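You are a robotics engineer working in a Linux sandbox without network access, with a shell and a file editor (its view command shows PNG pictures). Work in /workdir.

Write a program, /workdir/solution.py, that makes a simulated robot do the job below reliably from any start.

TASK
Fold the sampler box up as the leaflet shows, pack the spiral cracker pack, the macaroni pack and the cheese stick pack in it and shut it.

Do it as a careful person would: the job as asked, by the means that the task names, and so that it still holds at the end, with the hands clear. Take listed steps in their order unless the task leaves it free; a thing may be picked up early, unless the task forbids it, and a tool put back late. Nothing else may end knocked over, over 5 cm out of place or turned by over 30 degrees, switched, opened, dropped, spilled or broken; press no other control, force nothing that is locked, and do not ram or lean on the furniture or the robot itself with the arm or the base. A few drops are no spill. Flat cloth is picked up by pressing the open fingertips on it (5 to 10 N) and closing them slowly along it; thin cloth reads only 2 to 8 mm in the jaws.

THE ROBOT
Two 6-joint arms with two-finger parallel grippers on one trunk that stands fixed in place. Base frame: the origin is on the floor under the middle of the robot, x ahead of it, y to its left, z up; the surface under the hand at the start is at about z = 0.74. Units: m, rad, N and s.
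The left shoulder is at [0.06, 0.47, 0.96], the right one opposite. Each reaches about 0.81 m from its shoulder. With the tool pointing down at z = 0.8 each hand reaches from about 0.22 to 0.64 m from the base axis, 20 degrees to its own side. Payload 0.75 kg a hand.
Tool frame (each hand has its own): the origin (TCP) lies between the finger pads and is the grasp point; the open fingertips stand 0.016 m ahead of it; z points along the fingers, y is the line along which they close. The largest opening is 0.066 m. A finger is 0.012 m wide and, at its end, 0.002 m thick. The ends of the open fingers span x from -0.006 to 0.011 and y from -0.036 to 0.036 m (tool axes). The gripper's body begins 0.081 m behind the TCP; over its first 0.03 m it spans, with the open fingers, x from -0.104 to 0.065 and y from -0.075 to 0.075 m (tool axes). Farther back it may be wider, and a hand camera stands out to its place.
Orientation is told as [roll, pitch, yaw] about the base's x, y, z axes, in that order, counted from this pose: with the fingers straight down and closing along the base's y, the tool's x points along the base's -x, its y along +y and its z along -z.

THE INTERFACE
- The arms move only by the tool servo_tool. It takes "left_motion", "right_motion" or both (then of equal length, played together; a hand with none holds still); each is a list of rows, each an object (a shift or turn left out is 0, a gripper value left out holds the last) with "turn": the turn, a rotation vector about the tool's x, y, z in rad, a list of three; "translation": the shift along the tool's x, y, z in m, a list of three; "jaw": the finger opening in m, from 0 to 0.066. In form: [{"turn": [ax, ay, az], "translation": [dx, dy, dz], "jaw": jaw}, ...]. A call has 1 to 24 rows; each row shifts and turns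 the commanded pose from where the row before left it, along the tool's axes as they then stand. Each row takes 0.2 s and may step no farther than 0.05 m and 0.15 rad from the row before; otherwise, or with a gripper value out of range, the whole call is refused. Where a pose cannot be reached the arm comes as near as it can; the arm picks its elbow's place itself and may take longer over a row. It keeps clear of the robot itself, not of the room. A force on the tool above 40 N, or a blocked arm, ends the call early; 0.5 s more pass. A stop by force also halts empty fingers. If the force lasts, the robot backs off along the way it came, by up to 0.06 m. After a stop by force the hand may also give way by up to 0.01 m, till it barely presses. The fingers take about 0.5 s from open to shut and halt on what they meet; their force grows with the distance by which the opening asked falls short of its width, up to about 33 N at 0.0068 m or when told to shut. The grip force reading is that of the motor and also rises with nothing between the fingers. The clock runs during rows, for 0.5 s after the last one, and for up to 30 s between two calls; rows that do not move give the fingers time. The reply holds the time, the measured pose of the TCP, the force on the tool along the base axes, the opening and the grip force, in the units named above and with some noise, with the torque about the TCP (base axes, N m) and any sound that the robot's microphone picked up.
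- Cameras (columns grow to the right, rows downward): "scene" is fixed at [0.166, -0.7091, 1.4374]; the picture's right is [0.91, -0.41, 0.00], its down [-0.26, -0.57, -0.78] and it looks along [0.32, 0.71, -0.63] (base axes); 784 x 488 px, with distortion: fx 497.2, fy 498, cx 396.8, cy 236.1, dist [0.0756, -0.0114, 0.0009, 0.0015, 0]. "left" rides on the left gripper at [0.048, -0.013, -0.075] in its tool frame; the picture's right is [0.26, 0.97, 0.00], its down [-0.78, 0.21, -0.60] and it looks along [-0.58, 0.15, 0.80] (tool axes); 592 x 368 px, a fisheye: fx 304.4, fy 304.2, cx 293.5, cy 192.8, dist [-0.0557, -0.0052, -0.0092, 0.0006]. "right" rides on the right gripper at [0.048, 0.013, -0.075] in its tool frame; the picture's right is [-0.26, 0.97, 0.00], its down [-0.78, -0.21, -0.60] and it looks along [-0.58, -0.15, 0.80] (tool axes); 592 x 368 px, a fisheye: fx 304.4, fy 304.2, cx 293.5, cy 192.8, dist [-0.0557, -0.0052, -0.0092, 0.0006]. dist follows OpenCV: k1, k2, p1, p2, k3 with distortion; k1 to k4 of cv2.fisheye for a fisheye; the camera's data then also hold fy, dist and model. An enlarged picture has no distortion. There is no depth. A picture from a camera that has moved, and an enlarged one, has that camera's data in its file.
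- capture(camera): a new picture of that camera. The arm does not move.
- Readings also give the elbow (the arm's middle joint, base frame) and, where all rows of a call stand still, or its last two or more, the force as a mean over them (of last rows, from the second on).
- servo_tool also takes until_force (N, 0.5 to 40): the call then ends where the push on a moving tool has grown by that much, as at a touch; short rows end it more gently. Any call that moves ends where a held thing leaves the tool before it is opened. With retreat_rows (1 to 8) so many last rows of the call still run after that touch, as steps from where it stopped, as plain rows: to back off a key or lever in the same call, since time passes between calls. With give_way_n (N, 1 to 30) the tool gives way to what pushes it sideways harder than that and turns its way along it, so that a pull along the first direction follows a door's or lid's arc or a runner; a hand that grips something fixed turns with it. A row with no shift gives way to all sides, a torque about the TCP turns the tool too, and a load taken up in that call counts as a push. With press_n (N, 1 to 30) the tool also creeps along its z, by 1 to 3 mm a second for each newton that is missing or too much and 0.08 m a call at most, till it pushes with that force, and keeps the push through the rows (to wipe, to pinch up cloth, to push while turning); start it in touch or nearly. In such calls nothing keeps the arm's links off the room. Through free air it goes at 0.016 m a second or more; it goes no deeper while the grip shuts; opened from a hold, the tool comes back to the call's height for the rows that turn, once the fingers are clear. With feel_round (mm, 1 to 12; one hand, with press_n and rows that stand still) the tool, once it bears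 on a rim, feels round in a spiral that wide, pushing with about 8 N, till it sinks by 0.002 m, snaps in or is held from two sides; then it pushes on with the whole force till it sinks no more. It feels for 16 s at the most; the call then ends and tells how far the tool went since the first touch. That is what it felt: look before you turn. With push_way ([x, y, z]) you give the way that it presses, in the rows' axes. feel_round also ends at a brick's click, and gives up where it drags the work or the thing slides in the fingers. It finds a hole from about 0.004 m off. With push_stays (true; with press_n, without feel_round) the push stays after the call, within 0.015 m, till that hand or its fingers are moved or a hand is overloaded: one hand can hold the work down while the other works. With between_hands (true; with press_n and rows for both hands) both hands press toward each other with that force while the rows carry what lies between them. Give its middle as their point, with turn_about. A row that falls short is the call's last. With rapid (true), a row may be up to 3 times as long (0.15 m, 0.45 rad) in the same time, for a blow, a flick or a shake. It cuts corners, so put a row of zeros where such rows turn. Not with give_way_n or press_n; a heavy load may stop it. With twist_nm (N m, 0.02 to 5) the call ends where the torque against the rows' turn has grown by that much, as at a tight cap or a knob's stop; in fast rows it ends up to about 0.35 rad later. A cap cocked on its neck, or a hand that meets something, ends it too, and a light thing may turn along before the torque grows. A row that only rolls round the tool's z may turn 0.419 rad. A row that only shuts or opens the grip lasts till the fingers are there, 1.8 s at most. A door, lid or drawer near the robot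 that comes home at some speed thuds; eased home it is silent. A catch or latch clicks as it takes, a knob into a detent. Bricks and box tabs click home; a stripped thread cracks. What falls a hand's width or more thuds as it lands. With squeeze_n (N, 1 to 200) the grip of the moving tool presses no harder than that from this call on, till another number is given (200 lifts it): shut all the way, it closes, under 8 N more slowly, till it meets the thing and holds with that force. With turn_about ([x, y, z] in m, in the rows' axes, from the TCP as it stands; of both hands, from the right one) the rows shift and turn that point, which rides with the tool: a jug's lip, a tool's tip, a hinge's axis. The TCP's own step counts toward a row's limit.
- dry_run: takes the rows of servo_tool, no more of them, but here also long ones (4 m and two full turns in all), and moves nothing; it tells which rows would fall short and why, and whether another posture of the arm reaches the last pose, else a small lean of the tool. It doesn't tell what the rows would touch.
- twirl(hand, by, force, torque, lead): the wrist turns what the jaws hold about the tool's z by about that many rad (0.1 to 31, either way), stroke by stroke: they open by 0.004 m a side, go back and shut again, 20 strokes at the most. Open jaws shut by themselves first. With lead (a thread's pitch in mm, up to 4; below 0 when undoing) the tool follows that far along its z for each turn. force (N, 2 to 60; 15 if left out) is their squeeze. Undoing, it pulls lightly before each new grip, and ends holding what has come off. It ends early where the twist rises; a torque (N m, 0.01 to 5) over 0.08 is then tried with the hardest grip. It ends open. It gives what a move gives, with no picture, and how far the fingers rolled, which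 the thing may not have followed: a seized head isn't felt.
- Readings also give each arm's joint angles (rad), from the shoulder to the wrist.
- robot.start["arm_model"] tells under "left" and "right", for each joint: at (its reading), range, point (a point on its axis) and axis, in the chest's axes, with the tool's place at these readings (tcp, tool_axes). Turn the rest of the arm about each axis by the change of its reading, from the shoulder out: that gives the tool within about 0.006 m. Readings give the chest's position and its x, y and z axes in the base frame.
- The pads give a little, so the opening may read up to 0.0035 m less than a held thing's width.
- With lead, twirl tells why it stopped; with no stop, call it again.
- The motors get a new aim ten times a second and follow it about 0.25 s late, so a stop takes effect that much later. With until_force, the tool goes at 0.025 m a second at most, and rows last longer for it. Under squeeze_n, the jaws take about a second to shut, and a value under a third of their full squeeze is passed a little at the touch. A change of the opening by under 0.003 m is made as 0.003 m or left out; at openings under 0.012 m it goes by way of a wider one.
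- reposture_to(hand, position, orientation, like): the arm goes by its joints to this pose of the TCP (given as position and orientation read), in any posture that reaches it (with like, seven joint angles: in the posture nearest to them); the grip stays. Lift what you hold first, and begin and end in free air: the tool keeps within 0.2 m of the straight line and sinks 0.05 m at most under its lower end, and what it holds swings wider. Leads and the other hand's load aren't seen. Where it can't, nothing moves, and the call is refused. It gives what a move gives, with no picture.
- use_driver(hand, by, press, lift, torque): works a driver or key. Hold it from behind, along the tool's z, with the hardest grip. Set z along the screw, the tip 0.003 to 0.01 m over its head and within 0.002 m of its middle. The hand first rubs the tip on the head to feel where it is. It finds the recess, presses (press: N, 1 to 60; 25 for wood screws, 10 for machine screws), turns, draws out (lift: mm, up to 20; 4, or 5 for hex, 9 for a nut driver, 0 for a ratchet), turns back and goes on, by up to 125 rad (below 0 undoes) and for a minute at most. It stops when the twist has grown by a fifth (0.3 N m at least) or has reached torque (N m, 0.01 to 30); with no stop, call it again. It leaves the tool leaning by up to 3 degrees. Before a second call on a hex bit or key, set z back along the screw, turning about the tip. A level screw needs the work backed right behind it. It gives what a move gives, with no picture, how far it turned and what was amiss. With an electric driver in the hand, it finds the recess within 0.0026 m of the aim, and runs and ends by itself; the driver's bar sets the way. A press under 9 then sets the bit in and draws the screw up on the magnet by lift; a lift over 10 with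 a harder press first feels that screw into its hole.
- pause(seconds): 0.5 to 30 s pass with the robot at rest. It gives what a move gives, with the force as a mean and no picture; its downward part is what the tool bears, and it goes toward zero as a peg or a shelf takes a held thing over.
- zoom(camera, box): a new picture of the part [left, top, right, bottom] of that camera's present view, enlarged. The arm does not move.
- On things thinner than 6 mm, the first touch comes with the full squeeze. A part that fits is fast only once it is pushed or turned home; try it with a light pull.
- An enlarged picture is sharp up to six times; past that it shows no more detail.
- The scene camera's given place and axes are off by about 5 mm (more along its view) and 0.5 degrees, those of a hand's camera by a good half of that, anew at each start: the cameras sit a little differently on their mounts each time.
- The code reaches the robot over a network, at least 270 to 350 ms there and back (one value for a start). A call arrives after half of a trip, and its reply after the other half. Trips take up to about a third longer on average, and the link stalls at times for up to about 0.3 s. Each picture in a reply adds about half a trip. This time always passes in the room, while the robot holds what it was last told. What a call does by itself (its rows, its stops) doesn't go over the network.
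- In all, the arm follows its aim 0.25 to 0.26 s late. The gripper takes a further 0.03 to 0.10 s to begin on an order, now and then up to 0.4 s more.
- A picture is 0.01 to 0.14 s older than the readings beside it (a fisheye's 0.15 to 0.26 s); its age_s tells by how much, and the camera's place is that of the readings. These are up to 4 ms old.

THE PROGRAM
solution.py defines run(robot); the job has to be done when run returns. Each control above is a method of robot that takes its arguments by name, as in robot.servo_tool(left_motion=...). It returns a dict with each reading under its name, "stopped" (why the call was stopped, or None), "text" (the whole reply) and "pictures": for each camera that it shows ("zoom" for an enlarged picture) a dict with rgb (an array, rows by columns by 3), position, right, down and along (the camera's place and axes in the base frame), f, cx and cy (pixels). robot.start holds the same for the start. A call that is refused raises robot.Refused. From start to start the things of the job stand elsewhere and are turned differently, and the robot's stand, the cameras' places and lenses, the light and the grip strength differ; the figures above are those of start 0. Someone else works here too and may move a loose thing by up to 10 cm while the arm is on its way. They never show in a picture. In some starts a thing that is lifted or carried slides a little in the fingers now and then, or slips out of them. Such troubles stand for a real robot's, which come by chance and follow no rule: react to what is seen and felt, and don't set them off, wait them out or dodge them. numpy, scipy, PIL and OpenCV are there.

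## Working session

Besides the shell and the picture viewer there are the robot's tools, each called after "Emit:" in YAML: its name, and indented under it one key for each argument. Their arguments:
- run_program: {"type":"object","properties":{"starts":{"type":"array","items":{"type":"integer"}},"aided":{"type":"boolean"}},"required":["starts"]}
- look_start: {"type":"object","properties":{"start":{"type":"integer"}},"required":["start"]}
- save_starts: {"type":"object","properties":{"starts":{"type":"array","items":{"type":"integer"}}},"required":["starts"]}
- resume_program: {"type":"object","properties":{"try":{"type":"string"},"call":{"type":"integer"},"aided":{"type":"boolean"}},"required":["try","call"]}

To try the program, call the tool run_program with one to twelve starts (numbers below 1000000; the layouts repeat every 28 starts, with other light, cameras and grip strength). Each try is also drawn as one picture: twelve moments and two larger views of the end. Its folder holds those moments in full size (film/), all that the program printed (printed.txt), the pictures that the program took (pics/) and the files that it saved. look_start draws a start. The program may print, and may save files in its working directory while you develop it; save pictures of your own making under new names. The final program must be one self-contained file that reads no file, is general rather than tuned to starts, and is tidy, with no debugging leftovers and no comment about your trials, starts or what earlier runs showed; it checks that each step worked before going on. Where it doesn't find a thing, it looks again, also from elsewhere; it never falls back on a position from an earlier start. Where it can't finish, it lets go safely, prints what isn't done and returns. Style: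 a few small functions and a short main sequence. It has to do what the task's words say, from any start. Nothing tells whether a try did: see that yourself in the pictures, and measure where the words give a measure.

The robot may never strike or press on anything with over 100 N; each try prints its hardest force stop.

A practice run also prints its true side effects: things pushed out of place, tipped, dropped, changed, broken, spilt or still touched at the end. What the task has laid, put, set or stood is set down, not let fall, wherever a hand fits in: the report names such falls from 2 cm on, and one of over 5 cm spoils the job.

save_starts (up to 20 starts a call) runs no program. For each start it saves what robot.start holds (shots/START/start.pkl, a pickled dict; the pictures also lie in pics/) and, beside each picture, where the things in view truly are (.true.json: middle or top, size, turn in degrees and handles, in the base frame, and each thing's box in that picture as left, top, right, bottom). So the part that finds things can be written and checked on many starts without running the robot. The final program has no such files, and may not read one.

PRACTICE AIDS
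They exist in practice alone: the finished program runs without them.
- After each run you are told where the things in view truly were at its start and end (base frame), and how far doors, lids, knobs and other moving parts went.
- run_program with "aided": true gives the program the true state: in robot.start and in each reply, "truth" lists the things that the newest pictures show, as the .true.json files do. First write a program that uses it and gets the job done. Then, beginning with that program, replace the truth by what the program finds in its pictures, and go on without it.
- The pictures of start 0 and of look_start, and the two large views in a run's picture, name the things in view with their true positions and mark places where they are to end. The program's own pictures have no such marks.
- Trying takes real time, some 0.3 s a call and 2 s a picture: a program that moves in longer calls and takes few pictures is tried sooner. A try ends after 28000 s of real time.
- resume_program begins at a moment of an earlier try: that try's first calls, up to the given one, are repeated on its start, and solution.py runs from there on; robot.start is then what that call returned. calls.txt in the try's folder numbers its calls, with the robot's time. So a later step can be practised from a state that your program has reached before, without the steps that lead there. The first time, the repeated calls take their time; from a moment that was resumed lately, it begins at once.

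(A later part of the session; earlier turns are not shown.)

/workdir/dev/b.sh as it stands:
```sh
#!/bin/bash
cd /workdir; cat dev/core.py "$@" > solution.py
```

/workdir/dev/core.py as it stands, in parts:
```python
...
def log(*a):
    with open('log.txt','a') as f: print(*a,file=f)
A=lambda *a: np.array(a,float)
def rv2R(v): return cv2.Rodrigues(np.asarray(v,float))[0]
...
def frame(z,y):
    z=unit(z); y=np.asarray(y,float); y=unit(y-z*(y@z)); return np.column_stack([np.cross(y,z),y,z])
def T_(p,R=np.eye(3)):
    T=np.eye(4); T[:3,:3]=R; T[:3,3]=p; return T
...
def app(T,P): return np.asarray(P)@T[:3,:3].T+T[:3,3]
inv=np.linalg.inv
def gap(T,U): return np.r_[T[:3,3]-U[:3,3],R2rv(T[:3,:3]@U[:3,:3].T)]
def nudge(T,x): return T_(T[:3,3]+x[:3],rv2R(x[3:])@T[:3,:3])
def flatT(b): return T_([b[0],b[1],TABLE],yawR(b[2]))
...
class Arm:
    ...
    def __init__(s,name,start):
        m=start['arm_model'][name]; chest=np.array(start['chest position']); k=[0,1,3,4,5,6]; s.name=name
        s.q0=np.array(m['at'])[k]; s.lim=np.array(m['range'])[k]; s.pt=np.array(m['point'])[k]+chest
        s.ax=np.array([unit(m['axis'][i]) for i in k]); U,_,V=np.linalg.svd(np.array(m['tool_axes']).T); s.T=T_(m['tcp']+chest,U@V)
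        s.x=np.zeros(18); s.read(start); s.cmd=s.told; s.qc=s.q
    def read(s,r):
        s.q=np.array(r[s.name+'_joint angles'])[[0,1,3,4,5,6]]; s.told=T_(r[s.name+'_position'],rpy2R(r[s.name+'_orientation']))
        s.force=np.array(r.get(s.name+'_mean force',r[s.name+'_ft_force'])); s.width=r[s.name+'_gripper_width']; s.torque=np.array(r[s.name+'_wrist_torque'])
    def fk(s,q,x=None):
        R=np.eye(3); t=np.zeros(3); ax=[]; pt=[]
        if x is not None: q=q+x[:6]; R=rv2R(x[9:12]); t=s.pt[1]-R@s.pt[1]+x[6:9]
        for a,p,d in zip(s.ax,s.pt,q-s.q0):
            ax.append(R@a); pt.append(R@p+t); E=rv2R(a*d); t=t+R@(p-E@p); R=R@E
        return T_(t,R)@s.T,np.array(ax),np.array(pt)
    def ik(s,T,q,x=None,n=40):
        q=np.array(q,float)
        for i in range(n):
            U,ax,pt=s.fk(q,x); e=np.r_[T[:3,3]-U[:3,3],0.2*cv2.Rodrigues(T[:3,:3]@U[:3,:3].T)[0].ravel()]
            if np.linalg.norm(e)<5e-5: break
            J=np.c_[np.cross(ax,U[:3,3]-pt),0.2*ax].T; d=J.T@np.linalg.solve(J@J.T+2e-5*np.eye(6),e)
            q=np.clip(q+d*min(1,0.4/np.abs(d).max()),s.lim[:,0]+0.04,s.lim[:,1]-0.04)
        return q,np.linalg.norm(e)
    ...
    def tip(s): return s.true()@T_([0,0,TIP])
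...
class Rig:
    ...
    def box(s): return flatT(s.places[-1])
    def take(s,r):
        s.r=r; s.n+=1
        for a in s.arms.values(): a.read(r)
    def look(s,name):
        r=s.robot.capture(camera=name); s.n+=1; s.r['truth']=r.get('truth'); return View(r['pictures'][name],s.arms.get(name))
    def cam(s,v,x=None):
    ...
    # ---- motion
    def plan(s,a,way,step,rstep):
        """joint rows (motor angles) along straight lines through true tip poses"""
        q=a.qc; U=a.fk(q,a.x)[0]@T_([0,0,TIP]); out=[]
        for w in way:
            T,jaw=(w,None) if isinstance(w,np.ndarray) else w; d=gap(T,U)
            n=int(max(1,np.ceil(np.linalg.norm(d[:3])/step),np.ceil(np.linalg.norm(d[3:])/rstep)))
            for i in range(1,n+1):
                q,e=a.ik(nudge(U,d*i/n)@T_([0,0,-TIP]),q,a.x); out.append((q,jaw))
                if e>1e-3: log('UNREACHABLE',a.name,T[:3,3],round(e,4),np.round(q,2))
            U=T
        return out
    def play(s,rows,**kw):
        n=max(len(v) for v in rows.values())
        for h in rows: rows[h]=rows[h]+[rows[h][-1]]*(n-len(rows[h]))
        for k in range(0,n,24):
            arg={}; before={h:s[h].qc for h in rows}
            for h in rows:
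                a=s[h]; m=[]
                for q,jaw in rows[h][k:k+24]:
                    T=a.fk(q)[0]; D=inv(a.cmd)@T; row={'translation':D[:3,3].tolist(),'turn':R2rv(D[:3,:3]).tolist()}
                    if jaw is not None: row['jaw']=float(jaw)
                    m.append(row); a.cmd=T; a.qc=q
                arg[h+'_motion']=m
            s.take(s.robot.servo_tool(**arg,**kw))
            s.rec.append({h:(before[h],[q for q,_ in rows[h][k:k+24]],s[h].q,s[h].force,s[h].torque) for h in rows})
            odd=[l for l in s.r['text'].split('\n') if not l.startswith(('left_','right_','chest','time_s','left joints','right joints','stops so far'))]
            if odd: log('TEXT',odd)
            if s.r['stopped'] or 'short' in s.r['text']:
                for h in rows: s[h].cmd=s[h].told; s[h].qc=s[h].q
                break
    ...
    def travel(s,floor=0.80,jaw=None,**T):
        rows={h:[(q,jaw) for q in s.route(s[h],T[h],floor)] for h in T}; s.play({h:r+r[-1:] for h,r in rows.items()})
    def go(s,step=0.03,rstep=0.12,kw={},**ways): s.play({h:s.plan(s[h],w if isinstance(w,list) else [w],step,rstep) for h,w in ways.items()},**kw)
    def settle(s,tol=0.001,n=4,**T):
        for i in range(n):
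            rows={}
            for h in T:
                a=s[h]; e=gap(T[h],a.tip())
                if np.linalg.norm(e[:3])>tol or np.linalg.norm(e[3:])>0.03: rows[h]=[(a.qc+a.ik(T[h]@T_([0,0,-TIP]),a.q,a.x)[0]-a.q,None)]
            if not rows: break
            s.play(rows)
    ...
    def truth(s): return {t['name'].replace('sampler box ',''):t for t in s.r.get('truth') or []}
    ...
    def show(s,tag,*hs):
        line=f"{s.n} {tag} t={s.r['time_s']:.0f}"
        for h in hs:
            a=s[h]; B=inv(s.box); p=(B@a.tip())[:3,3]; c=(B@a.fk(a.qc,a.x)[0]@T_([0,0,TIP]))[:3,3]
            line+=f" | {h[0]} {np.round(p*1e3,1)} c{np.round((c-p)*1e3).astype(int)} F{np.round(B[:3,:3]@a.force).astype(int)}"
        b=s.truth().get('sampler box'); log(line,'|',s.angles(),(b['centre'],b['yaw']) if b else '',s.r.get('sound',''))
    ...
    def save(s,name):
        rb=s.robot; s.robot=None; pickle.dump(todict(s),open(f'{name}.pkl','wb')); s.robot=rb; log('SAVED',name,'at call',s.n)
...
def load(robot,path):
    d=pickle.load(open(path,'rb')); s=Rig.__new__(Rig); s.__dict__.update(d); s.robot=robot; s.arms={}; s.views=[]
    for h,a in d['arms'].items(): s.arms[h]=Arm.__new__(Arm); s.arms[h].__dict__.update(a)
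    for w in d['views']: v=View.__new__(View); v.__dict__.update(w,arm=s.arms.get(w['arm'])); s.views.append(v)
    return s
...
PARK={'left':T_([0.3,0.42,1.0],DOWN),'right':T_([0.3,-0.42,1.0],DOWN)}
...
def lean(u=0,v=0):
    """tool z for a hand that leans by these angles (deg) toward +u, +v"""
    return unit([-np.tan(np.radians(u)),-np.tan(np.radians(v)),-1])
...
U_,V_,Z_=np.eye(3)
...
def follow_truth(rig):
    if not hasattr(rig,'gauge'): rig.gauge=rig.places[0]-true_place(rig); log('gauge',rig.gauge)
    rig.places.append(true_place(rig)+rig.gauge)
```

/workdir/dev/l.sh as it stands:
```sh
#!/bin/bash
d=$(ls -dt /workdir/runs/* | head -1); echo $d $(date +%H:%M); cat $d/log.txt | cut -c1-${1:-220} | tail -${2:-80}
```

Emit:
resume_program:
  try: "runs/009_start13"
  call: 37
  aided: true

```text
start 13: the program ran to its end; ended at 284 s after 141 calls; force stops 0; side effects: none; picture: runs/015_start13/film.png
truly, at the start (base frame, m): sampler box middle [0.411, 0.001, 0.741], turned -179.0 degrees; spiral cracker pack middle [0.624, 0.186, 0.754], turned 34.0 degrees; sampler box inside top [0.411, -0.001, 0.743], turned -179.0 degrees; macaroni pack middle [0.476, 0.299, 0.754], turned 73.0 degrees; cheese stick pack middle [0.37, -0.385, 0.754], turned -119.0 degrees; sampler box right back ear middle [0.301, -0.107, 0.741], turned to 0.0 degrees (shut 90.0, open 0.0); sampler box back wall middle [0.413, -0.106, 0.741], turned to -0.0 degrees (shut 90.0, open 0.0); sampler box right side middle [0.299, -0.001, 0.741], turned to 0.0 degrees (shut 90.0, open 0.0); sampler box right lid wing middle [0.312, -0.213, 0.741], turned to 0.0 degrees (shut 90.0, open 0.0); sampler box lid middle [0.414, -0.208, 0.741], turned to 0.0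 degrees (shut 90.0, open 0.0); sampler box right front ear middle [0.298, 0.107, 0.741], turned to -0.0 degrees (shut 90.0, open 0.0); sampler box inner wall middle [0.409, 0.166, 0.741], turned to -0.0 degrees (shut 90.0, open 0.0); sampler box wall top middle [0.409, 0.137, 0.741], turned to -0.0 degrees (shut 90.0, open 0.0); sampler box front wall middle [0.41, 0.108, 0.741], turned to -0.0 degrees (shut 90.0, open 0.0); sampler box left back ear middle [0.525, -0.104, 0.741], turned to 0.0 degrees (shut 90.0, open 0.0); sampler box leaflet middle [0.641, -0.124, 0.89], turned -90.0 degrees
truly, at the end (base frame, m): sampler box middle [0.47, -0.049, 0.742], turned 179.0 degrees; spiral cracker pack middle [0.624, 0.186, 0.754], turned 34.0 degrees; sampler box inside top [0.47, -0.051, 0.743], turned 179.0 degrees; macaroni pack middle [0.476, 0.299, 0.754], turned 73.0 degrees; cheese stick pack middle [0.37, -0.385, 0.754], turned -119.0 degrees; sampler box right front ear middle [0.359, 0.06, 0.744], turned to 0.5 degrees (shut 90.0, open 0.0); sampler box right side middle [0.358, -0.048, 0.743], turned to 4.5 degrees (shut 90.0, open 0.0); sampler box front wall middle [0.471, 0.058, 0.742], turned to 0.5 degrees (shut 90.0, open 0.0); sampler box wall top middle [0.471, 0.087, 0.742], turned to -0.0 degrees (shut 90.0, open 0.0); sampler box inner wall middle [0.472, 0.116, 0.742], turned to -0.0 degrees (shut 90.0, open 0.0); sampler box right back ear middle [0.357, -0.154, 0.744], turned to 0.4 degrees (shut 90.0, open 0.0); sampler box back wall middle [0.468, -0.156, 0.742], turned to -0.0 degrees (shut 90.0, open 0.0); sampler box left front ear middle [0.583, 0.057, 0.742], turned to 0.2 degrees (shut 90.0, open 0.0); sampler box left side middle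 [0.582, -0.05, 0.742], turned to -0.3 degrees (shut 90.0, open 0.0); sampler box left back ear middle [0.58, -0.157, 0.742], turned to 0.3 degrees (shut 90.0, open 0.0); sampler box right lid wing middle [0.366, -0.26, 0.742], turned to 0.2 degrees (shut 90.0, open 0.0)
truly, parts that move: sampler box right back ear turns from 90 (shut) to 0 (open) degrees: 0 at the start, 0 to 0.5 on the way, 0.4 at the end; sampler box back wall turns from 90 (shut) to 0 (open) degrees: -0 at the start, -0 to 0.1 on the way, -0 at the end; sampler box right side turns from 90 (shut) to 0 (open) degrees: 0 at the start, 0 to 20.8 on the way, 4.5 at the end; sampler box right lid wing turns from 90 (shut) to 0 (open) degrees: 0 at the start, 0 to 0.2 on the way, 0.2 at the end; sampler box lid turns from 90 (shut) to 0 (open) degrees: 0 at the start, 0 to 0 on the way, -0 at the end; sampler box right front ear turns from 90 (shut) to 0 (open) degrees: -0 at the start, -0 to 0.5 on the way, 0.5 at the end; sampler box inner wall turns from 90 (shut) to 0 (open) degrees: -0 at the start, -0 to -0 on the way, -0 at the end; sampler box wall top turns from 90 (shut) to 0 (open) degrees: -0 at the start, -0 to -0 on the way, -0 at the end
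```

```bash
cd /workdir; dev/l.sh
```

```text
/workdir/runs/015_start13 17:03
gauge [-0.0025  0.0007  0.0023]
sq8 t-2 dz-8 | z 3.5 tilt 2.3 F [-4.3  8.5 12.4] | w 0.0569 g 5.8 | w 0.0395 g 0.1 side 0.0 [0.408 0.002]
sq8 t-2 dz-14 | z 3.2 tilt 2.3 F [-8.1 13.6 21.6] | w 0.0582 g 5.5 | w 0.0572 g 7.9 side 15.6 [ 0.415 -0.002]
sq8 t-3.5 dz-8 | z 4.3 tilt 3.6 F [-5.9 10.5 13.7] | w 0.046 g 3.9 | w 0.0226 g 0.1 side 0.0 [ 0.421 -0.007]
sq8 t-3.5 dz-14 | z 4.6 tilt 3.7 F [-7.6 13.5 22.1] | w 0.0569 g 5.0 | w 0.0377 g 0.1 side 1.7 [ 0.442 -0.009]
sq8 t-5 dz-8 | z 5.3 tilt 5.1 F [-6.6 12.4 15.3] | w 0.0481 g 4.1 | w 0.0229 g 0.1 side 0.0 [ 0.446 -0.01 ]
sq8 t-5 dz-14 | z 4.5 tilt 5.3 F [-9.9 14.8 22.7] | w 0.0611 g 5.3 | w 0.0411 g 0.2 side 0.3 [ 0.463 -0.014]
sq8 t-7 dz-8 | z 6.2 tilt 6.9 F [-8.3 13.  16.1] | w 0.0458 g 3.4 | w 0.0211 g 0.1 side 0.0 [ 0.465 -0.014]
sq8 t-7 dz-14 | z 6.8 tilt 7.2 F [-9.9 17.7 24.2] | w 0.0541 g 5.1 | w 0.0499 g 7.4 side 14.4 [ 0.467 -0.015]
sq14 t-2 dz-8 | z 4.0 tilt 2.2 F [-6.8  9.2 12.2] | w 0.0575 g 13.2 | w 0.0494 g 1.6 side 9.0 [ 0.467 -0.016]
sq14 t-2 dz-14 | z 3.0 tilt 2.3 F [-10.2  12.8  20.2] | w 0.059 g 12.6 | w 0.058 g 13.0 side 17.6 [ 0.467 -0.017]
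sq14 t-3.5 dz-8 | z 4.2 tilt 3.4 F [-8.4 12.7 15.3] | w 0.0484 g 9.7 | w 0.0481 g 12.1 side 16.7 [ 0.467 -0.019]
sq14 t-3.5 dz-14 | z 3.5 tilt 3.5 F [-10.4  15.6  21.9] | w 0.0484 g 12.9 | w 0.0484 g 13.0 side 17.3 [ 0.467 -0.021]
sq14 t-5 dz-8 | z 5.0 tilt 5.0 F [-7.8 12.3 15.1] | w 0.0426 g 10.6 | w 0.0411 g 12.0 side 19.4 [ 0.467 -0.023]
sq14 t-5 dz-14 | z 4.2 tilt 5.0 F [-11.2  18.3  24.5] | w 0.0434 g 6.6 | w 0.0416 g 13.1 side 19.2 [ 0.467 -0.029]
sq14 t-7 dz-8 | z 6.4 tilt 7.1 F [-7.2 13.9 16. ] | w 0.0382 g 5.0 | w 0.0346 g 13.6 side 19.7 [ 0.467 -0.036]
sq14 t-7 dz-14 | z 5.7 tilt 6.9 F [-9.8 15.9 23.3] | w 0.0429 g 5.3 | w 0.0359 g 12.7 side 20.8 [ 0.467 -0.042]
SAVED end at call 178
```

```bash
cd /workdir; cat > dev/t9.py <<'E'
exec(open('/workdir/dev/core.py').read())
rig=load(None,'runs/015_start13/end.pkl'); h='left'
a=rig[h]; D=[];Tq=[];W=[];Js=[]
for r in rig.rec:
    if h not in r or len(r[h])<5: continue
    b,rows,q,F,M=r[h]; T,ax,pt=a.fk(q); J=np.c_[np.cross(ax,T[:3,3]-pt),ax]
    D.append(rows[-1]-q); Tq.append(J@np.r_[F,M]); W.append(np.r_[F,M]); Js.append(J)
D=np.array(D);Tq=np.array(Tq);W=np.array(W);Js=np.array(Js); ok=np.abs(D).max(1)<0.08
for j in range(6):
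    k=np.polyfit(Tq[ok,j],D[ok,j],1); res=D[ok,j]-np.polyval(k,Tq[ok,j])
    print(' j',j,'K=%.1f off=%.4f res=%.4f  tau range %.2f %.2f'%(-1/k[0],k[1],res.std(),Tq[ok,j].min(),Tq[ok,j].max()), 'D range',D[ok,j].min().round(3),D[ok,j].max().round(3))
X=np.c_[D,np.ones(len(D))][ok]
c,*_=np.linalg.lstsq(X,W[ok],rcond=None); print(c.T); print((W[ok]-X@c).std(0))
print(np.c_[np.round(D*1e3),np.round(W,1)][10:34])
print(Js[12])
E
python3 dev/t9.py 2>&1 | head -60
```

```text
 j 0 K=81.5 off=0.0012 res=0.0043  tau range -0.82 2.10 D range -0.031 0.01
 j 1 K=154.4 off=-0.0175 res=0.0097  tau range -8.30 1.79 D range -0.034 0.034
 j 2 K=188.0 off=0.0105 res=0.0048  tau range -2.57 2.70 D range -0.006 0.032
 j 3 K=96.6 off=0.0051 res=0.0044  tau range -0.21 0.62 D range -0.006 0.015
 j 4 K=264.2 off=-0.0155 res=0.0071  tau range -1.67 4.78 D range -0.047 -0.001
 j 5 K=28.2 off=-0.0075 res=0.0055  tau range -0.24 0.14 D range -0.021 0.008
[[ 146.6471 -130.6065  148.7199   62.8926  161.9162  109.2668   -0.5782]
 [ -28.3982  192.6046 -243.861    19.333  -297.2347  -86.3598    0.0395]
 [  -7.524   321.0664    9.8526  -46.2622 -337.3577  -51.3619    0.2086]
 [   3.2504    3.2166   -0.887    -2.7876   -6.3428   -1.6202    0.0132]
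 [  18.2999   -1.0638  -16.0749   15.2037  -27.922    19.8481   -0.1316]
 [  -3.7436    0.0308    3.8452   -7.1697    9.1912  -10.2968    0.0363]]
[1.0213 1.4433 1.7517 0.0524 0.1897 0.0652]
[[  5.    1.   12.    9.   -8.   -8.    0.9  -0.7   0.8   0.    0.   -0. ]
 [  6.    2.   14.   13.   -9.  -14.    1.1  -1.9   1.1   0.    0.    0. ]
 [  6.    3.   13.   15.  -10.  -20.    1.5  -1.3   1.7   0.1   0.   -0. ]
 [ -0.   32.   -1.    3.  -23.   -1.   -8.1  13.6  21.6   0.3   0.   -0.1]
 [-13.   26.   11.   12.  -25.  -16.   -8.1  11.   18.7   0.2   0.    0. ]
 [ -8.   30.    7.    8.   -7.  -13.   -6.8   7.8  16.2   0.2  -0.6   0.2]
 [  5.  -24.   19.   -2.  -15.    5.    4.3  -6.   -2.8   0.    0.   -0. ]
 [  7.   -4.   15.    4.  -14.   -1.    2.7  -2.7   0.7   0.    0.   -0. ]
 [  5.   -8.   14.    9.   -8.   -2.    2.7  -3.8  -0.8   0.    0.1  -0. ]
 [  3.  -12.   13.   13.   -5.   -5.    2.4  -2.6  -1.8  -0.1  -0.   -0. ]
 [  1.  -16.    9.   10.   -5.   -9.    1.6  -3.1  -2.7  -0.   -0.1   0. ]
 [ -1.  -20.    6.    5.  -10.   -8.    1.9  -3.4  -2.7   0.    0.    0. ]
 [ -2.   21.    0.    2.  -18.   -2.   -5.9  10.5  13.7   0.1   0.5  -0.1]
 [-18.   18.    1.   -0.  -18.   -5.   -8.3   9.9  14.5   0.1  -0.2   0. ]
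 [ -6.   11.    6.    3.   -5.   -2.   -2.    1.6   4.7  -0.   -0.   -0. ]
 [  5.  -19.   10.    2.   -6.    1.    3.1  -5.1  -2.6   0.    0.   -0. ]
 [ -5.    9.   -5.    6.  -11.   -2.   -1.9   3.4   2.1   0.    0.1  -0. ]
 [ -3.    6.   -4.    5.  -13.   -5.   -4.9   5.6   1.9   0.1   0.   -0. ]
 [ -1.    2.    0.    6.   -8.   -7.   -3.4   4.    1.5   0.    0.    0. ]
 [  1.   -3.    5.    7.  -12.   -9.   -2.4   4.3   0.9  -0.   -0.   -0. ]
 [  3.   -8.    9.   10.   -9.  -11.    0.7  -1.9  -1.4   0.1   0.1   0. ]
 [  4.   32.    4.    1.  -30.    4.   -7.6  13.5  22.1   0.5   0.8  -0.3]
 [-15.   34.   -5.   -1.  -40.   -4.  -13.6  19.2  25.9   0.3   0.9  -0.3]
 [ -1.   21.   12.    2.   -3.   -2.   -2.5   1.6   8.6   0.   -0.1  -0. ]]
[[-0.4512 -0.2467 -0.      0.      0.     -1.    ]
 [-0.0979  0.1676 -0.514   0.8634  0.5045  0.    ]
 [-0.1929  0.3301 -0.2729  0.8634  0.5045  0.    ]
 [-0.1069 -0.073   0.0114 -0.3948  0.6755  0.6228]
 [-0.1134  0.1602 -0.0369  0.8224  0.562  -0.0883]
 [-0.     -0.      0.     -0.033   0.2019  0.9788]]
```

```bash
cd /workdir; cat > dev/t9.py <<'E'
exec(open('/workdir/dev/core.py').read())
rig=load(None,'runs/015_start13/end.pkl')
for h in HANDS:
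  a=rig[h]; D=[];S=[];G=[]; qp=None
  for r in rig.rec:
    if h not in r: continue
    b,rows,q,F=r[h][:4]; T,ax,pt=a.fk(q); Q=[b]+rows
    # play model: direction of the last real motion
    s=np.zeros(6)
    for j in range(6):
        for k in range(len(Q)-1,-1,-1):
            if abs(Q[-1][j]-Q[k][j])>0.035: s[j]=np.sign(Q[-1][j]-Q[k][j]); break
    if np.abs(rows[-1]-q).max()<0.08 and T[2,3]>0.768:
        c=pt[4]+0.1*T[:3,2]; D.append(rows[-1]-q); S.append(s); G.append(np.cross(ax,c-pt)[:,2])
  D,S,G=map(np.array,(D,S,G))
  for j in range(6):
    m=S[:,j]!=0; X=np.c_[np.ones(m.sum()),S[m,j],G[m,j]] if j in(1,2,3,4) else np.c_[np.ones(m.sum()),S[m,j]]
    c,*_=np.linalg.lstsq(X,D[m,j],rcond=None); print(h,j,m.sum(),np.round(c*1e3,1),'res',np.round((D[m,j]-X@c).std()*1e3,1))
  if h=='left': print(np.c_[np.round(D*1e3),S][:16].astype(int))
E
python3 dev/t9.py 2>&1 | head -60
```

```text
left 0 20 [-4.4  9. ] res 8.6
left 1 20 [37.8 16.8 86.3] res 10.8
left 2 20 [11.2 -1.9  1.8] res 10.9
left 3 20 [  2.9   0.9 -41.8] res 4.4
left 4 22 [-11.2  -6.1 160.7] res 9.9
left 5 20 [-4.2  6.3] res 5.8
[[  1   3  -6 -12   4   2  -1  -1   1   0  -1  -1]
 [  4  -8  19  -4 -14  -8   1   1  -1   1   1  -1]
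 [  9 -12  11   2  -7   5   1  -1   1   1  -1   1]
 [  4   3  -5   4  -4   0   1   1  -1  -1   1   1]
 [ -3   1   0   9  -4  -1  -1   1  -1   1  -1   1]
 [ -8 -15  11  -5  -2  -4  -1  -1   1  -1   1  -1]
 [  0 -24  46   1 -29  -4   1   1  -1  -1   1   1]
 [  5 -19  10   9  -5  -9   1  -1   1  -1  -1   1]
 [ -5 -15   8  -3   2  -7  -1  -1   1  -1   1  -1]
 [ -1  -2  -1 -15   6  15  -1  -1   1   0   1   1]
 [  1   3  -2   9 -10 -14   1   1  -1   1  -1  -1]
 [  5 -23  14   0  -9   3   1  -1   1  -1  -1   1]
 [  5   1  12   9  -8  -8   0   0   0  -1  -1   0]
 [  5 -24  19  -2 -15   5   1  -1   1  -1  -1   1]
 [  5 -19  10   2  -6   1   1  -1   1  -1  -1   1]
 [ -5   9  -5   6 -11  -2   0   0   0  -1  -1   0]]
right 0 7 [0.5 3.9] res 5.4
right 1 7 [18.3  9.9 49.7] res 3.8
right 2 6 [ 7.5  1.1 23. ] res 4.4
right 3 5 [-14.5 -30.7 883.8] res 4.2
right 4 7 [   0.1    2.  -132.6] res 3.6
right 5 7 [5.3 5.1] res 3.8
```

```bash
cd /workdir; python3 - <<'E'
s=open('dev/core.py').read()
a=s.index("    def plan(s,a,way"); b=s.index("    def play(s,rows")
s=s[:a]+'''    def plan(s,a,way,step,rstep):
        """joint rows (motor angles) along straight lines through true tip poses"""
        q=a.qd; U=a.fk(q,a.x)[0]@T_([0,0,TIP]); F0=a.F; out=[]
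        for w in way:
            T,jaw,F=(w,None,0) if isinstance(w,np.ndarray) else (*w,0)[:3]; d=gap(T,U); F=A(0,0,-F) if np.isscalar(F) else F
            n=int(max(1,np.ceil(np.linalg.norm(d[:3])/step),np.ceil(np.linalg.norm(d[3:])/rstep),np.ceil(np.linalg.norm(F-F0)/10)))
            for i in range(1,n+1):
                V=nudge(U,d*i/n); q,e=a.ik(V@T_([0,0,-TIP]),q,a.x); _,ax,pt=a.fk(q,a.x); a.bias=a.bias*np.exp(-np.linalg.norm(d[:3])/n/0.08)
                out.append((q+a.bias+np.cross(ax,V[:3,3]-pt)@(F0+(F-F0)*i/n)/STIFF,jaw))
                if e>1e-3 and i==n: log('UNREACHABLE',a.name,T[:3,3],round(e,4),np.round(q,2))
            U=T; F0=F
        a.qd=q; a.F=F0
        return out
'''+s[b:]
s=s.replace("s.cmd=s.told; s.qc=s.q\n","s.sync()\n    def sync(s): s.cmd=s.told; s.qc=s.qd=s.q; s.F=np.zeros(3); s.bias=np.zeros(6)\n",1)
s=s.replace("for h in rows: s[h].cmd=s[h].told; s[h].qc=s[h].q","for h in rows: s[h].sync()")
s=s.replace("""for h in T}; s.play({h:r+r[-1:] for h,r in rows.items()})""","""for h in T}
        for h in T: s[h].qd=rows[h][-1][0]; s[h].bias=np.zeros(6); s[h].F=np.zeros(3)
        s.play({h:r+r[-1:] for h,r in rows.items()})""")
s=s.replace("""rows[h]=[(a.qc+a.ik(T[h]@T_([0,0,-TIP]),a.q,a.x)[0]-a.q,None)]""","""
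                    d=np.clip(a.qd-a.q,-0.04,0.04); a.bias=a.bias+d; rows[h]=[(a.qc+d,None)]""")
s=s.replace("def settle(s,tol=0.001,n=4,**T):\n","def settle(s,*hands,tol=0.001,n=4):\n        T={h:s[h].fk(s[h].qd,s[h].x)[0]@T_([0,0,TIP]) for h in hands}\n")
s=s.replace("A=lambda","STIFF=np.array([90,165,185,60,135,28.])\nA=lambda",1)
s=s.replace("    for w in d['views']","    for a in s.arms.values():\n        if not hasattr(a,'qd'): a.qd=a.qc; a.F=np.zeros(3); a.bias=np.zeros(6)\n    for w in d['views']")
open('dev/core.py','w').write(s)
E
cat > dev/e2.py <<'E'
def drag(rig,h,goal,p=(0,30),force=14):
    R=frame(lean(0,15 if h=='left' else -15),U_); P=lambda B,z:B@T_(A(*p,z)/1000,R); G=flatT(goal); B=rig.box
    rig.go(**{h:[(P(B,25),0.066),P(B,6),(P(B,3),None,force),(P(G,3),None,force),(P(G,3),None,force),P(G,3),P(G,25)]},step=0.015)
def run(robot):
    rig=load(robot,'/workdir/runs/009_start13/cal.pkl'); rig['right'].sync(); a=rig['left']; follow_truth(rig)
    rig.travel(right=PARK['right'])
    def P(u,z,tilt,w,v=20,lv=10):   # inner finger tip at (u,v,z)
        R=frame(lean(0,lv),U_); R=rv2R([0,np.radians(tilt),0])@R
        return rig.box@T_(A(u,v,z)/1000-R[:,1]*w/2,R)
    rig.travel(left=P(-79,25,-2.5,0.066),floor=0.75); goal=A(0.39,0.04,0)
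    for sq,t0,F in[(14,-1,12),(14,-2,12),(14,-3,12),(14,-4,12),(14,-1,22),(14,-2,22),(14,-3,22),(14,-4,22),(22,-2,22),(22,-3,22),(10,-2,22),(10,-3,22)]:
            follow_truth(rig)
            if np.linalg.norm((rig.places[-1]-goal)*[1,1,0.2])>0.012: p=rig.places[-1]; drag(rig,'left',goal); follow_truth(rig); log('drag',p,rig.places[-1])
            rig.go(left=[(P(-79,20,t0,0.066),0.066),P(-79,10,t0,0.066)]); rig.settle('left')
            rig.go(left=[P(-79,4,t0,0.066),(P(-79,3,t0,0.066),None,F)]); z0=(inv(rig.box)@a.tip()); Fr=a.force
            rig.go(left=[(P(-79,3,t0,w),0.0,F) for w in(0.062,0.058,0.056,0.056,0.056,0.056,0.056,0.056)],kw=dict(squeeze_n=sq)); w1,g1=a.width,rig.r['left_grasp_force']
            rig.go(left=[(P(-81,3,t,0.052),0.0,F*0.7) for t in(0,3,6,9,12,15)]); ang=rig.truth().get('right side',{}).get('now')
            log(f'sq{sq} t{t0} F{F} | {np.round(z0[:3,3]*1e3,1)} tilt {np.degrees(z0[2,1]):.1f} F {Fr} | w {w1} g {g1} | w {a.width} g {rig.r["left_grasp_force"]} side {ang}',np.round(rig.box[:2,3],3))
            rig.go(left=[(P(-79,10,8,0.06),0.066),P(-79,20,0,0.066)])
E
dev/b.sh dev/e2.py
```

```text
(no output)
```

Emit:
resume_program:
  try: "runs/009_start13"
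  call: 37
  aided: true

```text
start 13: the program ran to its end; ended at 312 s after 121 calls; force stops 6, the hardest at 41 N; side effects: none; picture: runs/016_start13/film.png
truly, at the start (base frame, m): sampler box middle [0.411, 0.001, 0.741], turned -179.0 degrees; spiral cracker pack middle [0.624, 0.186, 0.754], turned 34.0 degrees; sampler box inside top [0.411, -0.001, 0.743], turned -179.0 degrees; macaroni pack middle [0.476, 0.299, 0.754], turned 73.0 degrees; cheese stick pack middle [0.37, -0.385, 0.754], turned -119.0 degrees; sampler box right back ear middle [0.301, -0.107, 0.741], turned to 0.0 degrees (shut 90.0, open 0.0); sampler box back wall middle [0.413, -0.106, 0.741], turned to -0.0 degrees (shut 90.0, open 0.0); sampler box right side middle [0.299, -0.001, 0.741], turned to 0.0 degrees (shut 90.0, open 0.0); sampler box right lid wing middle [0.312, -0.213, 0.741], turned to 0.0 degrees (shut 90.0, open 0.0); sampler box lid middle [0.414, -0.208, 0.741], turned to 0.0 degrees (shut 90.0, open 0.0); sampler box right front ear middle [0.298, 0.107, 0.741], turned to -0.0 degrees (shut 90.0, open 0.0); sampler box inner wall middle [0.409, 0.166, 0.741], turned to -0.0 degrees (shut 90.0, open 0.0); sampler box wall top middle [0.409, 0.137, 0.741], turned to -0.0 degrees (shut 90.0, open 0.0); sampler box front wall middle [0.41, 0.108, 0.741], turned to -0.0 degrees (shut 90.0, open 0.0); sampler box left back ear middle [0.525, -0.104, 0.741], turned to 0.0 degrees (shut 90.0, open 0.0); sampler box leaflet middle [0.641, -0.124, 0.89], turned -90.0 degrees
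truly, at the end (base frame, m): sampler box middle [0.402, 0.042, 0.742], turned -175.0 degrees; spiral cracker pack middle [0.624, 0.186, 0.754], turned 34.0 degrees; sampler box inside top [0.402, 0.04, 0.743], turned -175.0 degrees; macaroni pack middle [0.476, 0.299, 0.754], turned 73.0 degrees; cheese stick pack middle [0.37, -0.385, 0.754], turned -119.0 degrees; sampler box right side middle [0.29, 0.032, 0.745], turned to 6.7 degrees (shut 90.0, open 0.0); sampler box right front ear middle [0.281, 0.139, 0.745], turned to 1.1 degrees (shut 90.0, open 0.0); sampler box front wall middle [0.392, 0.149, 0.742], turned to 0.2 degrees (shut 90.0, open 0.0); sampler box right back ear middle [0.3, -0.074, 0.745], turned to 0.2 degrees (shut 90.0, open 0.0); sampler box wall top middle [0.389, 0.178, 0.742], turned to -0.0 degrees (shut 90.0, open 0.0); sampler box back wall middle [0.411, -0.065, 0.742], turned to -0.0 degrees (shut 90.0, open 0.0); sampler box inner wall middle [0.387, 0.206, 0.742], turned to -0.0 degrees (shut 90.0, open 0.0); sampler box left side middle [0.513, 0.052, 0.742], turned to 0.3 degrees (shut 90.0, open 0.0); sampler box left front ear middle [0.504, 0.159, 0.742], turned to 0.1 degrees (shut 90.0, open 0.0); sampler box right lid wing middle [0.32, -0.179, 0.742], turned to 1.3 degrees (shut 90.0, open 0.0); sampler box left back ear middle [0.523, -0.054, 0.742], turned to 0.3 degrees (shut 90.0, open 0.0)
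truly, parts that move: sampler box right back ear turns from 90 (shut) to 0 (open) degrees: 0 at the start, 0 to 0.7 on the way, 0.2 at the end; sampler box back wall turns from 90 (shut) to 0 (open) degrees: -0 at the start, -0 to 0.9 on the way, -0 at the end; sampler box right side turns from 90 (shut) to 0 (open) degrees: 0 at the start, 0 to 26.8 on the way, 6.7 at the end; sampler box right lid wing turns from 90 (shut) to 0 (open) degrees: 0 at the start, 0 to 1.4 on the way, 1.3 at the end; sampler box lid turns from 90 (shut) to 0 (open) degrees: 0 at the start, -0.1 to 0 on the way, -0 at the end; sampler box right front ear turns from 90 (shut) to 0 (open) degrees: -0 at the start, -0 to 1.5 on the way, 1.1 at the end; sampler box inner wall turns from 90 (shut) to 0 (open) degrees: -0 at the start, -0 to -0 on the way, -0 at the end; sampler box wall top turns from 90 (shut) to 0 (open) degrees: -0 at the start, -0.1 to -0 on the way, -0 at the end
```

```bash
cd /workdir; dev/l.sh
```

```text
/workdir/runs/016_start13 17:09
gauge [-0.0025  0.0007  0.0023]
drag [0.4085 0.0017 0.0158] [0.3955 0.0257 0.0176]
sq14 t-1 F12 | [-112.    19.     3.8] tilt 1.2 F [ 0.5  0.5 12.5] | w 0.058 g 11.9 | w 0.0182 g 0.5 side 0.2 [0.395 0.026]
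drag [0.4045 0.0217 0.0051] [0.3975 0.0327 0.0105]
sq14 t-2 F12 | [-113.6   20.     4.1] tilt 2.1 F [-0.1  1.  12.6] | w 0.058 g 12.7 | w 0.0364 g 0.0 side 0.1 [0.397 0.033]
drag [0.4075 0.0297 0.0023] [0.3995 0.0377 0.0078]
sq14 t-3 F12 | [-112.3   21.5    3.5] tilt 3.1 F [ 2.3 -1.6 15.3] | w 0.051 g 11.8 | w 0.0486 g 12.6 side 16.8 [0.399 0.038]
drag [0.4095 0.0337 0.0078] [0.4005 0.0407 0.0161]
sq14 t-4 F12 | [-113.2   20.9    4.6] tilt 3.8 F [-0.9  1.2 17.5] | w 0.0458 g 12.4 | w 0.0242 g 0.1 side 0.3 [0.4   0.041]
drag [0.4145 0.0357 0.018 ] [0.4045 0.0417 0.0314]
sq14 t-1 F22 | [-113.    20.     3.8] tilt 1.4 F [-1.9  4.1 29.8] | w 0.0595 g 12.2 | w 0.0585 g 12.1 side 20.2 [0.404 0.042]
drag [0.4085 0.0397 0.0269] [0.4045 0.0407 0.0323]
sq14 t-2 F22 | [-111.4   19.5    3.2] tilt 2.2 F [ 0.5  0.  25.2] | w 0.0603 g 12.3 | w 0.0564 g 11.9 side 25.0 [0.404 0.041]
drag [0.4065 0.0387 0.035 ] [0.4025 0.0407 0.0397]
TEXT ['stopped in row 6 (left hand): the force on the tool passed its limit at 40 N (the readings are from after the stop); the commanded pose is now the measured one']
sq14 t-3 F22 | [-112.    19.4    6.5] tilt 3.2 F [ 1.7  0.7 31.9] | w 0.0463 g 0.0 | w 0.0036 g 0.1 side 2.5 [0.402 0.041]
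drag [0.4175 0.0387 0.0121] [0.4055 0.0427 0.0269]
TEXT ['stopped in row 4 (left hand): the force on the tool passed its limit at 40 N (the readings are from after the stop); the commanded pose is now the measured one']
TEXT ['stopped in row 5 (left hand): the force on the tool passed its limit at 41 N (the readings are from after the stop); the commanded pose is now the measured one']
sq14 t-4 F22 | [-112.4   18.     7.6] tilt 4.0 F [-0.4  0.2  4. ] | w 0.0476 g 0.7 | w 0.0049 g 0.1 side 2.4 [0.405 0.043]
drag [0.4255 0.0437 0.0342] [0.4085 0.0447 0.0554]
sq22 t-2 F22 | [-112.7   20.6    3.1] tilt 2.2 F [-1.9  3.4 29.3] | w 0.0577 g 19.5 | w 0.0481 g 18.5 side 23.7 [0.408 0.045]
drag [0.4165 0.0427 0.0619] [0.4085 0.0437 0.0688]
TEXT ['stopped in row 5 (left hand): the force on the tool passed its limit at 40 N (the readings are from after the stop); the commanded pose is now the measured one']
sq22 t-3 F22 | [-112.6   21.2    5.7] tilt 3.0 F [-0.2  4.2 35.1] | w 0.0533 g 1.1 | w 0.0 g 17.0 side 2.6 [0.408 0.044]
drag [0.4275 0.0427 0.0412] [0.4075 0.0457 0.059 ]
sq10 t-2 F22 | [-112.2   19.2    3.1] tilt 2.2 F [-1.3  3.7 30.4] | w 0.0593 g 9.3 | w 0.0582 g 7.7 side 26.8 [0.407 0.046]
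drag [0.4085 0.0447 0.0604] [0.4055 0.0447 0.0633]
TEXT ['stopped in row 3 (left hand): the force on the tool passed its limit at 40 N (the readings are from after the stop); the commanded pose is now the measured one']
sq10 t-3 F22 | [-114.9   19.1    6.4] tilt 2.7 F [-1.1  3.3 35.6] | w 0.0598 g 0.1 | w 0.0294 g 0.1 side 6.6 [0.405 0.045]
TEXT ['stopped in row 2 (left hand): the force on the tool passed its limit at 40 N (the readings are from after the stop); the commanded pose is now the measured one']
```

```bash
cd /workdir
cat > dev/e2.py <<'E'
def ratchet(rig,h,hinge,n,tilt0,strokes,dbg=True):
    a=rig[h]; n=A(*n,0); t=np.cross(Z_,n); B=rig.box; t*=np.sign(t[1]+t[0]*1e-3)*(1 if h=='left' else -1)
    R0=frame(-Z_-t*0.2,n*np.sign(n[0]+1e-3*n[1])); pivot=A(*hinge,3.5)/1000-n*0.007
    def P(tilt,w,z=0):
        R=rv2R(np.cross(n,Z_)*np.radians(tilt)); return B@T_(pivot+Z_*z+R@n*w/2,R@R0)
    g=lambda s:rig.show(f'{s} w={a.width} g={rig.r["left_grasp_force"]}',h)
    rig.travel(**{h:P(tilt0,0.066,0.03)},floor=0.75,jaw=0.066); rig.go(**{h:P(tilt0,0.066,0.007)}); rig.settle(h); F=18
    rig.go(**{h:[P(tilt0,0.066),(P(tilt0,0.066),None,F)]}); g('down')
    rig.go(**{h:[(P(tilt0,w),0.0,F) for w in(0.063,0.06,0.058,0.058,0.058)]},kw=dict(squeeze_n=12)); g('shut')
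    rig.go(**{h:[(P(t,0.057),0.0,F) for t in(0,3,6,10,15,45)]}); g('roll')
    for k in range(2):
        rig.go(**{h:[(P(45,0.062),0.066,F),(P(45,0.066),0.066,F),(P(4,0.066),0.066,F*0.7)]}); g('open')
        for w in(0.05,0.04,0.03,0.02,0.01):
            rig.go(**{h:[(P(4,max(w,a.width-0.012)),w,F)]*2}); g(f'w{w}')
            if a.width>w+0.004: break
        else: break
        rig.go(**{h:[(P(45,a.width),0.0,F)]}); g('roll')
    for t in(15,25,32): rig.go(**{h:[(P(t,0.01),0.01,F)]}); g(f'over{t}')
    rig.go(**{h:[(P(20,0.02),0.02,F),(P(8,0.035),0.035,F),P(5,0.035),P(0,0.03,0.07)]}); g('off')
def run(robot):
    rig=load(robot,'/workdir/runs/009_start13/cal.pkl'); rig['right'].sync(); a=rig['left']; follow_truth(rig)
    rig.travel(right=PARK['right'])
    ratchet(rig,'left',(-86.5,50),(-1,0),-2,3); rig.save('s1'); rig.take(robot.pause(seconds=10)); rig.show('wait')
E
dev/b.sh dev/e2.py
```

```text
(no output)
```

Emit:
resume_program:
  try: "runs/009_start13"
  call: 37
  aided: true

```text
start 13: the program ran to its end; ended at 129 s after 22 calls; force stops 4, the hardest at 45 N; side effects: none; picture: runs/017_start13/film.png
truly, at the start (base frame, m): sampler box middle [0.411, 0.001, 0.741], turned -179.0 degrees; spiral cracker pack middle [0.624, 0.186, 0.754], turned 34.0 degrees; sampler box inside top [0.411, -0.001, 0.743], turned -179.0 degrees; macaroni pack middle [0.476, 0.299, 0.754], turned 73.0 degrees; cheese stick pack middle [0.37, -0.385, 0.754], turned -119.0 degrees; sampler box right back ear middle [0.301, -0.107, 0.741], turned to 0.0 degrees (shut 90.0, open 0.0); sampler box back wall middle [0.413, -0.106, 0.741], turned to -0.0 degrees (shut 90.0, open 0.0); sampler box right side middle [0.299, -0.001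, 0.741], turned to 0.0 degrees (shut 90.0, open 0.0); sampler box right lid wing middle [0.312, -0.213, 0.741], turned to 0.0 degrees (shut 90.0, open 0.0); sampler box lid middle [0.414, -0.208, 0.741], turned to 0.0 degrees (shut 90.0, open 0.0); sampler box right front ear middle [0.298, 0.107, 0.741], turned to -0.0 degrees (shut 90.0, open 0.0); sampler box inner wall middle [0.409, 0.166, 0.741], turned to -0.0 degrees (shut 90.0, open 0.0); sampler box wall top middle [0.409, 0.137, 0.741], turned to -0.0 degrees (shut 90.0, open 0.0); sampler box front wall middle [0.41, 0.108, 0.741], turned to -0.0 degrees (shut 90.0, open 0.0); sampler box left back ear middle [0.525, -0.104, 0.741], turned to 0.0 degrees (shut 90.0, open 0.0); sampler box leaflet middle [0.641, -0.124, 0.89], turned -90.0 degrees
truly, at the end (base frame, m): sampler box middle [0.43, -0.002, 0.741], turned -179.0 degrees; spiral cracker pack middle [0.624, 0.186, 0.754], turned 34.0 degrees; sampler box inside top [0.43, -0.004, 0.743], turned -179.0 degrees; macaroni pack middle [0.476, 0.299, 0.754], turned 73.0 degrees; cheese stick pack middle [0.37, -0.385, 0.754], turned -119.0 degrees; sampler box right front ear middle [0.317, 0.103, 0.751], turned to 0.0 degrees (shut 90.0, open 0.0); sampler box right side middle [0.319, -0.005, 0.751], turned to 22.0 degrees (shut 90.0, open 0.0); sampler box front wall middle [0.427, 0.105, 0.742], turned to 0.3 degrees (shut 90.0, open 0.0); sampler box wall top middle [0.426, 0.134, 0.742], turned to -0.0 degrees (shut 90.0, open 0.0); sampler box inner wall middle [0.426, 0.162, 0.742], turned to -0.0 degrees (shut 90.0, open 0.0); sampler box right back ear middle [0.322, -0.112, 0.751], turned to 0.0 degrees (shut 90.0, open 0.0); sampler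 box back wall middle [0.432, -0.109, 0.741], turned to -0.0 degrees (shut 90.0, open 0.0); sampler box left front ear middle [0.539, 0.108, 0.742], turned to 0.0 degrees (shut 90.0, open 0.0); sampler box left side middle [0.542, 0.001, 0.741], turned to -0.0 degrees (shut 90.0, open 0.0); sampler box right lid wing middle [0.333, -0.217, 0.742], turned to 0.4 degrees (shut 90.0, open 0.0); sampler box left back ear middle [0.544, -0.106, 0.742], turned to 0.9 degrees (shut 90.0, open 0.0)
truly, parts that move: sampler box right back ear turns from 90 (shut) to 0 (open) degrees: 0 at the start, 0 to 0 on the way, 0 at the end; sampler box back wall turns from 90 (shut) to 0 (open) degrees: -0 at the start, -0 to 0.6 on the way, -0 at the end; sampler box right side turns from 90 (shut) to 0 (open) degrees: 0 at the start, 0 to 62.8 on the way, 22 at the end; sampler box right lid wing turns from 90 (shut) to 0 (open) degrees: 0 at the start, 0 to 0.4 on the way, 0.4 at the end; sampler box lid turns from 90 (shut) to 0 (open) degrees: 0 at the start, 0 to 0 on the way, 0 at the end; sampler box right front ear turns from 90 (shut) to 0 (open) degrees: -0 at the start, -0 to -0 on the way, 0 at the end; sampler box inner wall turns from 90 (shut) to 0 (open) degrees: -0 at the start, -0 to -0 on the way, -0 at the end; sampler box wall top turns from 90 (shut) to 0 (open) degrees: -0 at the start, -0 to -0 on the way, -0 at the end
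```

```bash
cd /workdir; dev/l.sh
```

```text
/workdir/runs/017_start13 17:11
gauge [-0.0025  0.0007  0.0023]
44 down w=0.066 g=0.1 t=91 | l [-113.    50.6    3.8] c[-16  24 -35] F[ 1  1 29] |  ([0.411, 0.001, 0.741], -179.0) 
45 shut w=0.0585 g=9.8 t=93 | l [-109.6   51.1    3.4] c[-15  23 -35] F[-3  4 29] |  ([0.41, 0.001, 0.741], -179.0) 
46 roll w=0.0497 g=3.4 t=96 | l [-102.5   52.1   23.5] c[ -8  14 -33] F[-4  6 27] | N.side=51 ([0.411, 0.001, 0.741], -179.0) 
47 open w=0.0642 g=0.1 t=98 | l [-119.1   49.9    7.1] c[ -4  15 -24] F[-5  5 28] | N.side=21 ([0.413, 0.0, 0.742], -179.0) 
48 w0.05 w=0.0489 g=0.1 t=99 | l [-111.8   49.8    6.4] c[ -8  21 -33] F[-6  6 29] | N.side=21 ([0.413, -0.001, 0.742], -179.0) 
49 w0.04 w=0.0471 g=10.1 t=101 | l [-110.3   49.6    6.4] c[ -3  22 -34] F[-7  7 33] | N.side=22 ([0.413, -0.001, 0.742], -179.0) 
50 roll w=0.0463 g=11.9 t=103 | l [-101.3   49.8   21.2] c[ -4  16 -34] F[-7  7 27] | N.side=63 ([0.413, -0.001, 0.741], -179.0) 
TEXT ['stopped in row 2 (left hand): the force on the tool passed its limit at 45 N (the readings are from after the stop); the commanded pose is now the measured one']
51 open w=0.0606 g=0.1 t=104 | l [-106.4   49.7   28.9] c[0 0 0] F[-6  6  2] | N.side=29 ([0.413, -0.001, 0.743], -178.0) 
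52 w0.05 w=0.0502 g=0.0 t=106 | l [-111.2   49.4    6.5] c[ -5  20 -32] F[-6  6 38] | F.backear=1 N.side=9 ([0.414, 0.0, 0.742], -178.0) 
53 w0.04 w=0.0497 g=9.5 t=108 | l [-110.7   50.     5.8] c[ -1  20 -32] F[-11  11  33] | F.backear=1 N.side=9 ([0.414, 0.0, 0.742], -178.0) 
54 roll w=0.0489 g=10.9 t=110 | l [-101.    49.    22.6] c[ -4  17 -34] F[-6  6 28] | F.backear=1 N.side=50 ([0.415, 0.0, 0.742], -178.0) 
TEXT ['stopped in row 5 (left hand): the force on the tool passed its limit at 44 N (the readings are from after the stop); the commanded pose is now the measured one']
55 over15 w=0.0491 g=12.2 t=112 | l [-105.5   47.5   16.5] c[0 0 0] F[-3  2  1] | F.backear=1 N.side=32 ([0.417, 0.0, 0.742], -177.0) 
TEXT ['stopped in row 2 (left hand): the force on the tool passed its limit at 43 N (the readings are from after the stop); the commanded pose is now the measured one']
56 over25 w=0.0494 g=13.0 t=113 | l [-106.3   48.5   17.4] c[0 0 0] F[0 1 3] | F.backear=1 N.side=34 ([0.416, 0.001, 0.742], -177.0) 
TEXT ['stopped in row 2 (left hand): the force on the tool passed its limit at 42 N (the readings are from after the stop); the commanded pose is now the measured one']
57 over32 w=0.0491 g=12.5 t=115 | l [-103.7   45.8   18.1] c[0 0 0] F[ 5 -3  4] | F.backear=1 N.side=38 ([0.418, -0.002, 0.742], -177.0) 
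TEXT ['stopped in row 8 (left hand): the held thing left the tool; the commanded pose is now the measured one']
58 off w=0.0369 g=0.0 t=118 | l [-93.4  51.8  42.5] c[0 0 0] F[1 0 0] | N.side=22 ([0.43, -0.002, 0.741], -179.0) 
SAVED s1 at call 58
59 wait t=129 | N.side=22 ([0.43, -0.002, 0.741], -179.0) 
```

```bash
cd /workdir; cat >> dev/core.py <<'E'
rad=np.radians
def pose(B,p,z,y,w=0):
    """tip pose (box frame B, mm) with the finger on the +y side at p"""
    R=frame(z,y); return B@T_(np.array(p,float)/1000-R[:,1]*w/2,R)
SG={'left':1,'right':-1}
def press(rig,force,**T):
    for h in T: rig.travel(floor=0.75,jaw=0.0,**{h:nudge(T[h],A(0,0,0.07,0,0,0))})
    rig.go(**{h:nudge(T[h],A(0,0,0.007,0,0,0)) for h in T}); rig.settle(*T,tol=0.002)
    rig.go(**{h:[T[h],(T[h],None,force)] for h in T})
def lift_off(rig,*hs,up=0.07):
    T={h:rig[h].tip() for h in hs}; rig.go(**{h:[T[h],nudge(T[h],A(0,0,up,0,0,0))] for h in hs})
def drag(rig,goal,force=7):
    B=rig.box; G=flatT(goal); p={'left':(0,160,3.5),'right':(0,-200,3.5)}
    P=lambda h,B:T_(app(B,A(*p[h])/1000),frame(lean(0,15*SG[h]),-U_*SG[h]))
    press(rig,force,**{h:P(h,B) for h in HANDS}); rig.show('pressed',*HANDS)
    rig.go(step=0.01,**{h:[(P(h,G),None,force)]*2 for h in HANDS}); rig.show('dragged',*HANDS)
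    for i in range(2):
        rig.go(**{h:[(P(h,G),None,np.r_[(P(h,G)-rig[h].tip())[:2,3]*700+rig[h].F[:2],-force])] for h in HANDS}); rig.show('again',*HANDS)
    lift_off(rig,*HANDS); rig.show('off',*HANDS)
E
cat > dev/e2.py <<'E'
def side(rig,sg,h='left'):
    a=rig[h]; B=rig.box; n=U_*sg; v=45; z=lean(7*sg,15); w=0.066*-sg
    g=lambda s:rig.show(f'{s} w={a.width} g={rig.r["left_grasp_force"]}',h)
    d=lambda t:n*np.cos(rad(t))+Z_*np.sin(rad(t)); H=A(86.5*sg,v,1.5)
    P=lambda p:pose(B,p,z,-U_,w); Fw=lambda f:B[:3,:3]@f
    rig.travel(floor=0.75,jaw=0.066,**{h:P(H+n*60+Z_*50)}); rig.go(**{h:P(H+n*60+Z_*6)}); rig.settle(h); g('pre')
    rig.go(**{h:[P(H+n*60),(P(H+n*60),None,4),(P(H+n*52),None,Fw(-n*2-Z_*4)),(P(H+n*51.5),None,Fw(-n*12-Z_*4))]}); g('edge')
    for ts in((0,3,6,10),(15,20,25,30),(38,45,52),(60,68,76)):
        rig.go(**{h:[(P(H+d(t)*51.5),None,Fw(-d(t)*12)) for t in ts]}); g(f'arc{ts[-1]}')
    rig.go(**{h:[P(H+d(76)*53),P(H+d(70)*62)]}); g('drop')
def run(robot):
    rig=load(robot,'/workdir/runs/009_start13/cal.pkl'); rig['right'].sync(); follow_truth(rig)
    drag(rig,A(0.39,0.06,0)); follow_truth(rig); log(rig.places[-1])
    press(rig,18,right=pose(rig.box,(0,-55,3.5),lean(0,-30),U_)); rig.show('hold','right'); follow_truth(rig); rig.save('s1')
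    side(rig,1); follow_truth(rig); lift_off(rig,'left'); side(rig,-1); rig.show('hold','right')
E
dev/b.sh dev/e2.py
```

```text
(no output)
```

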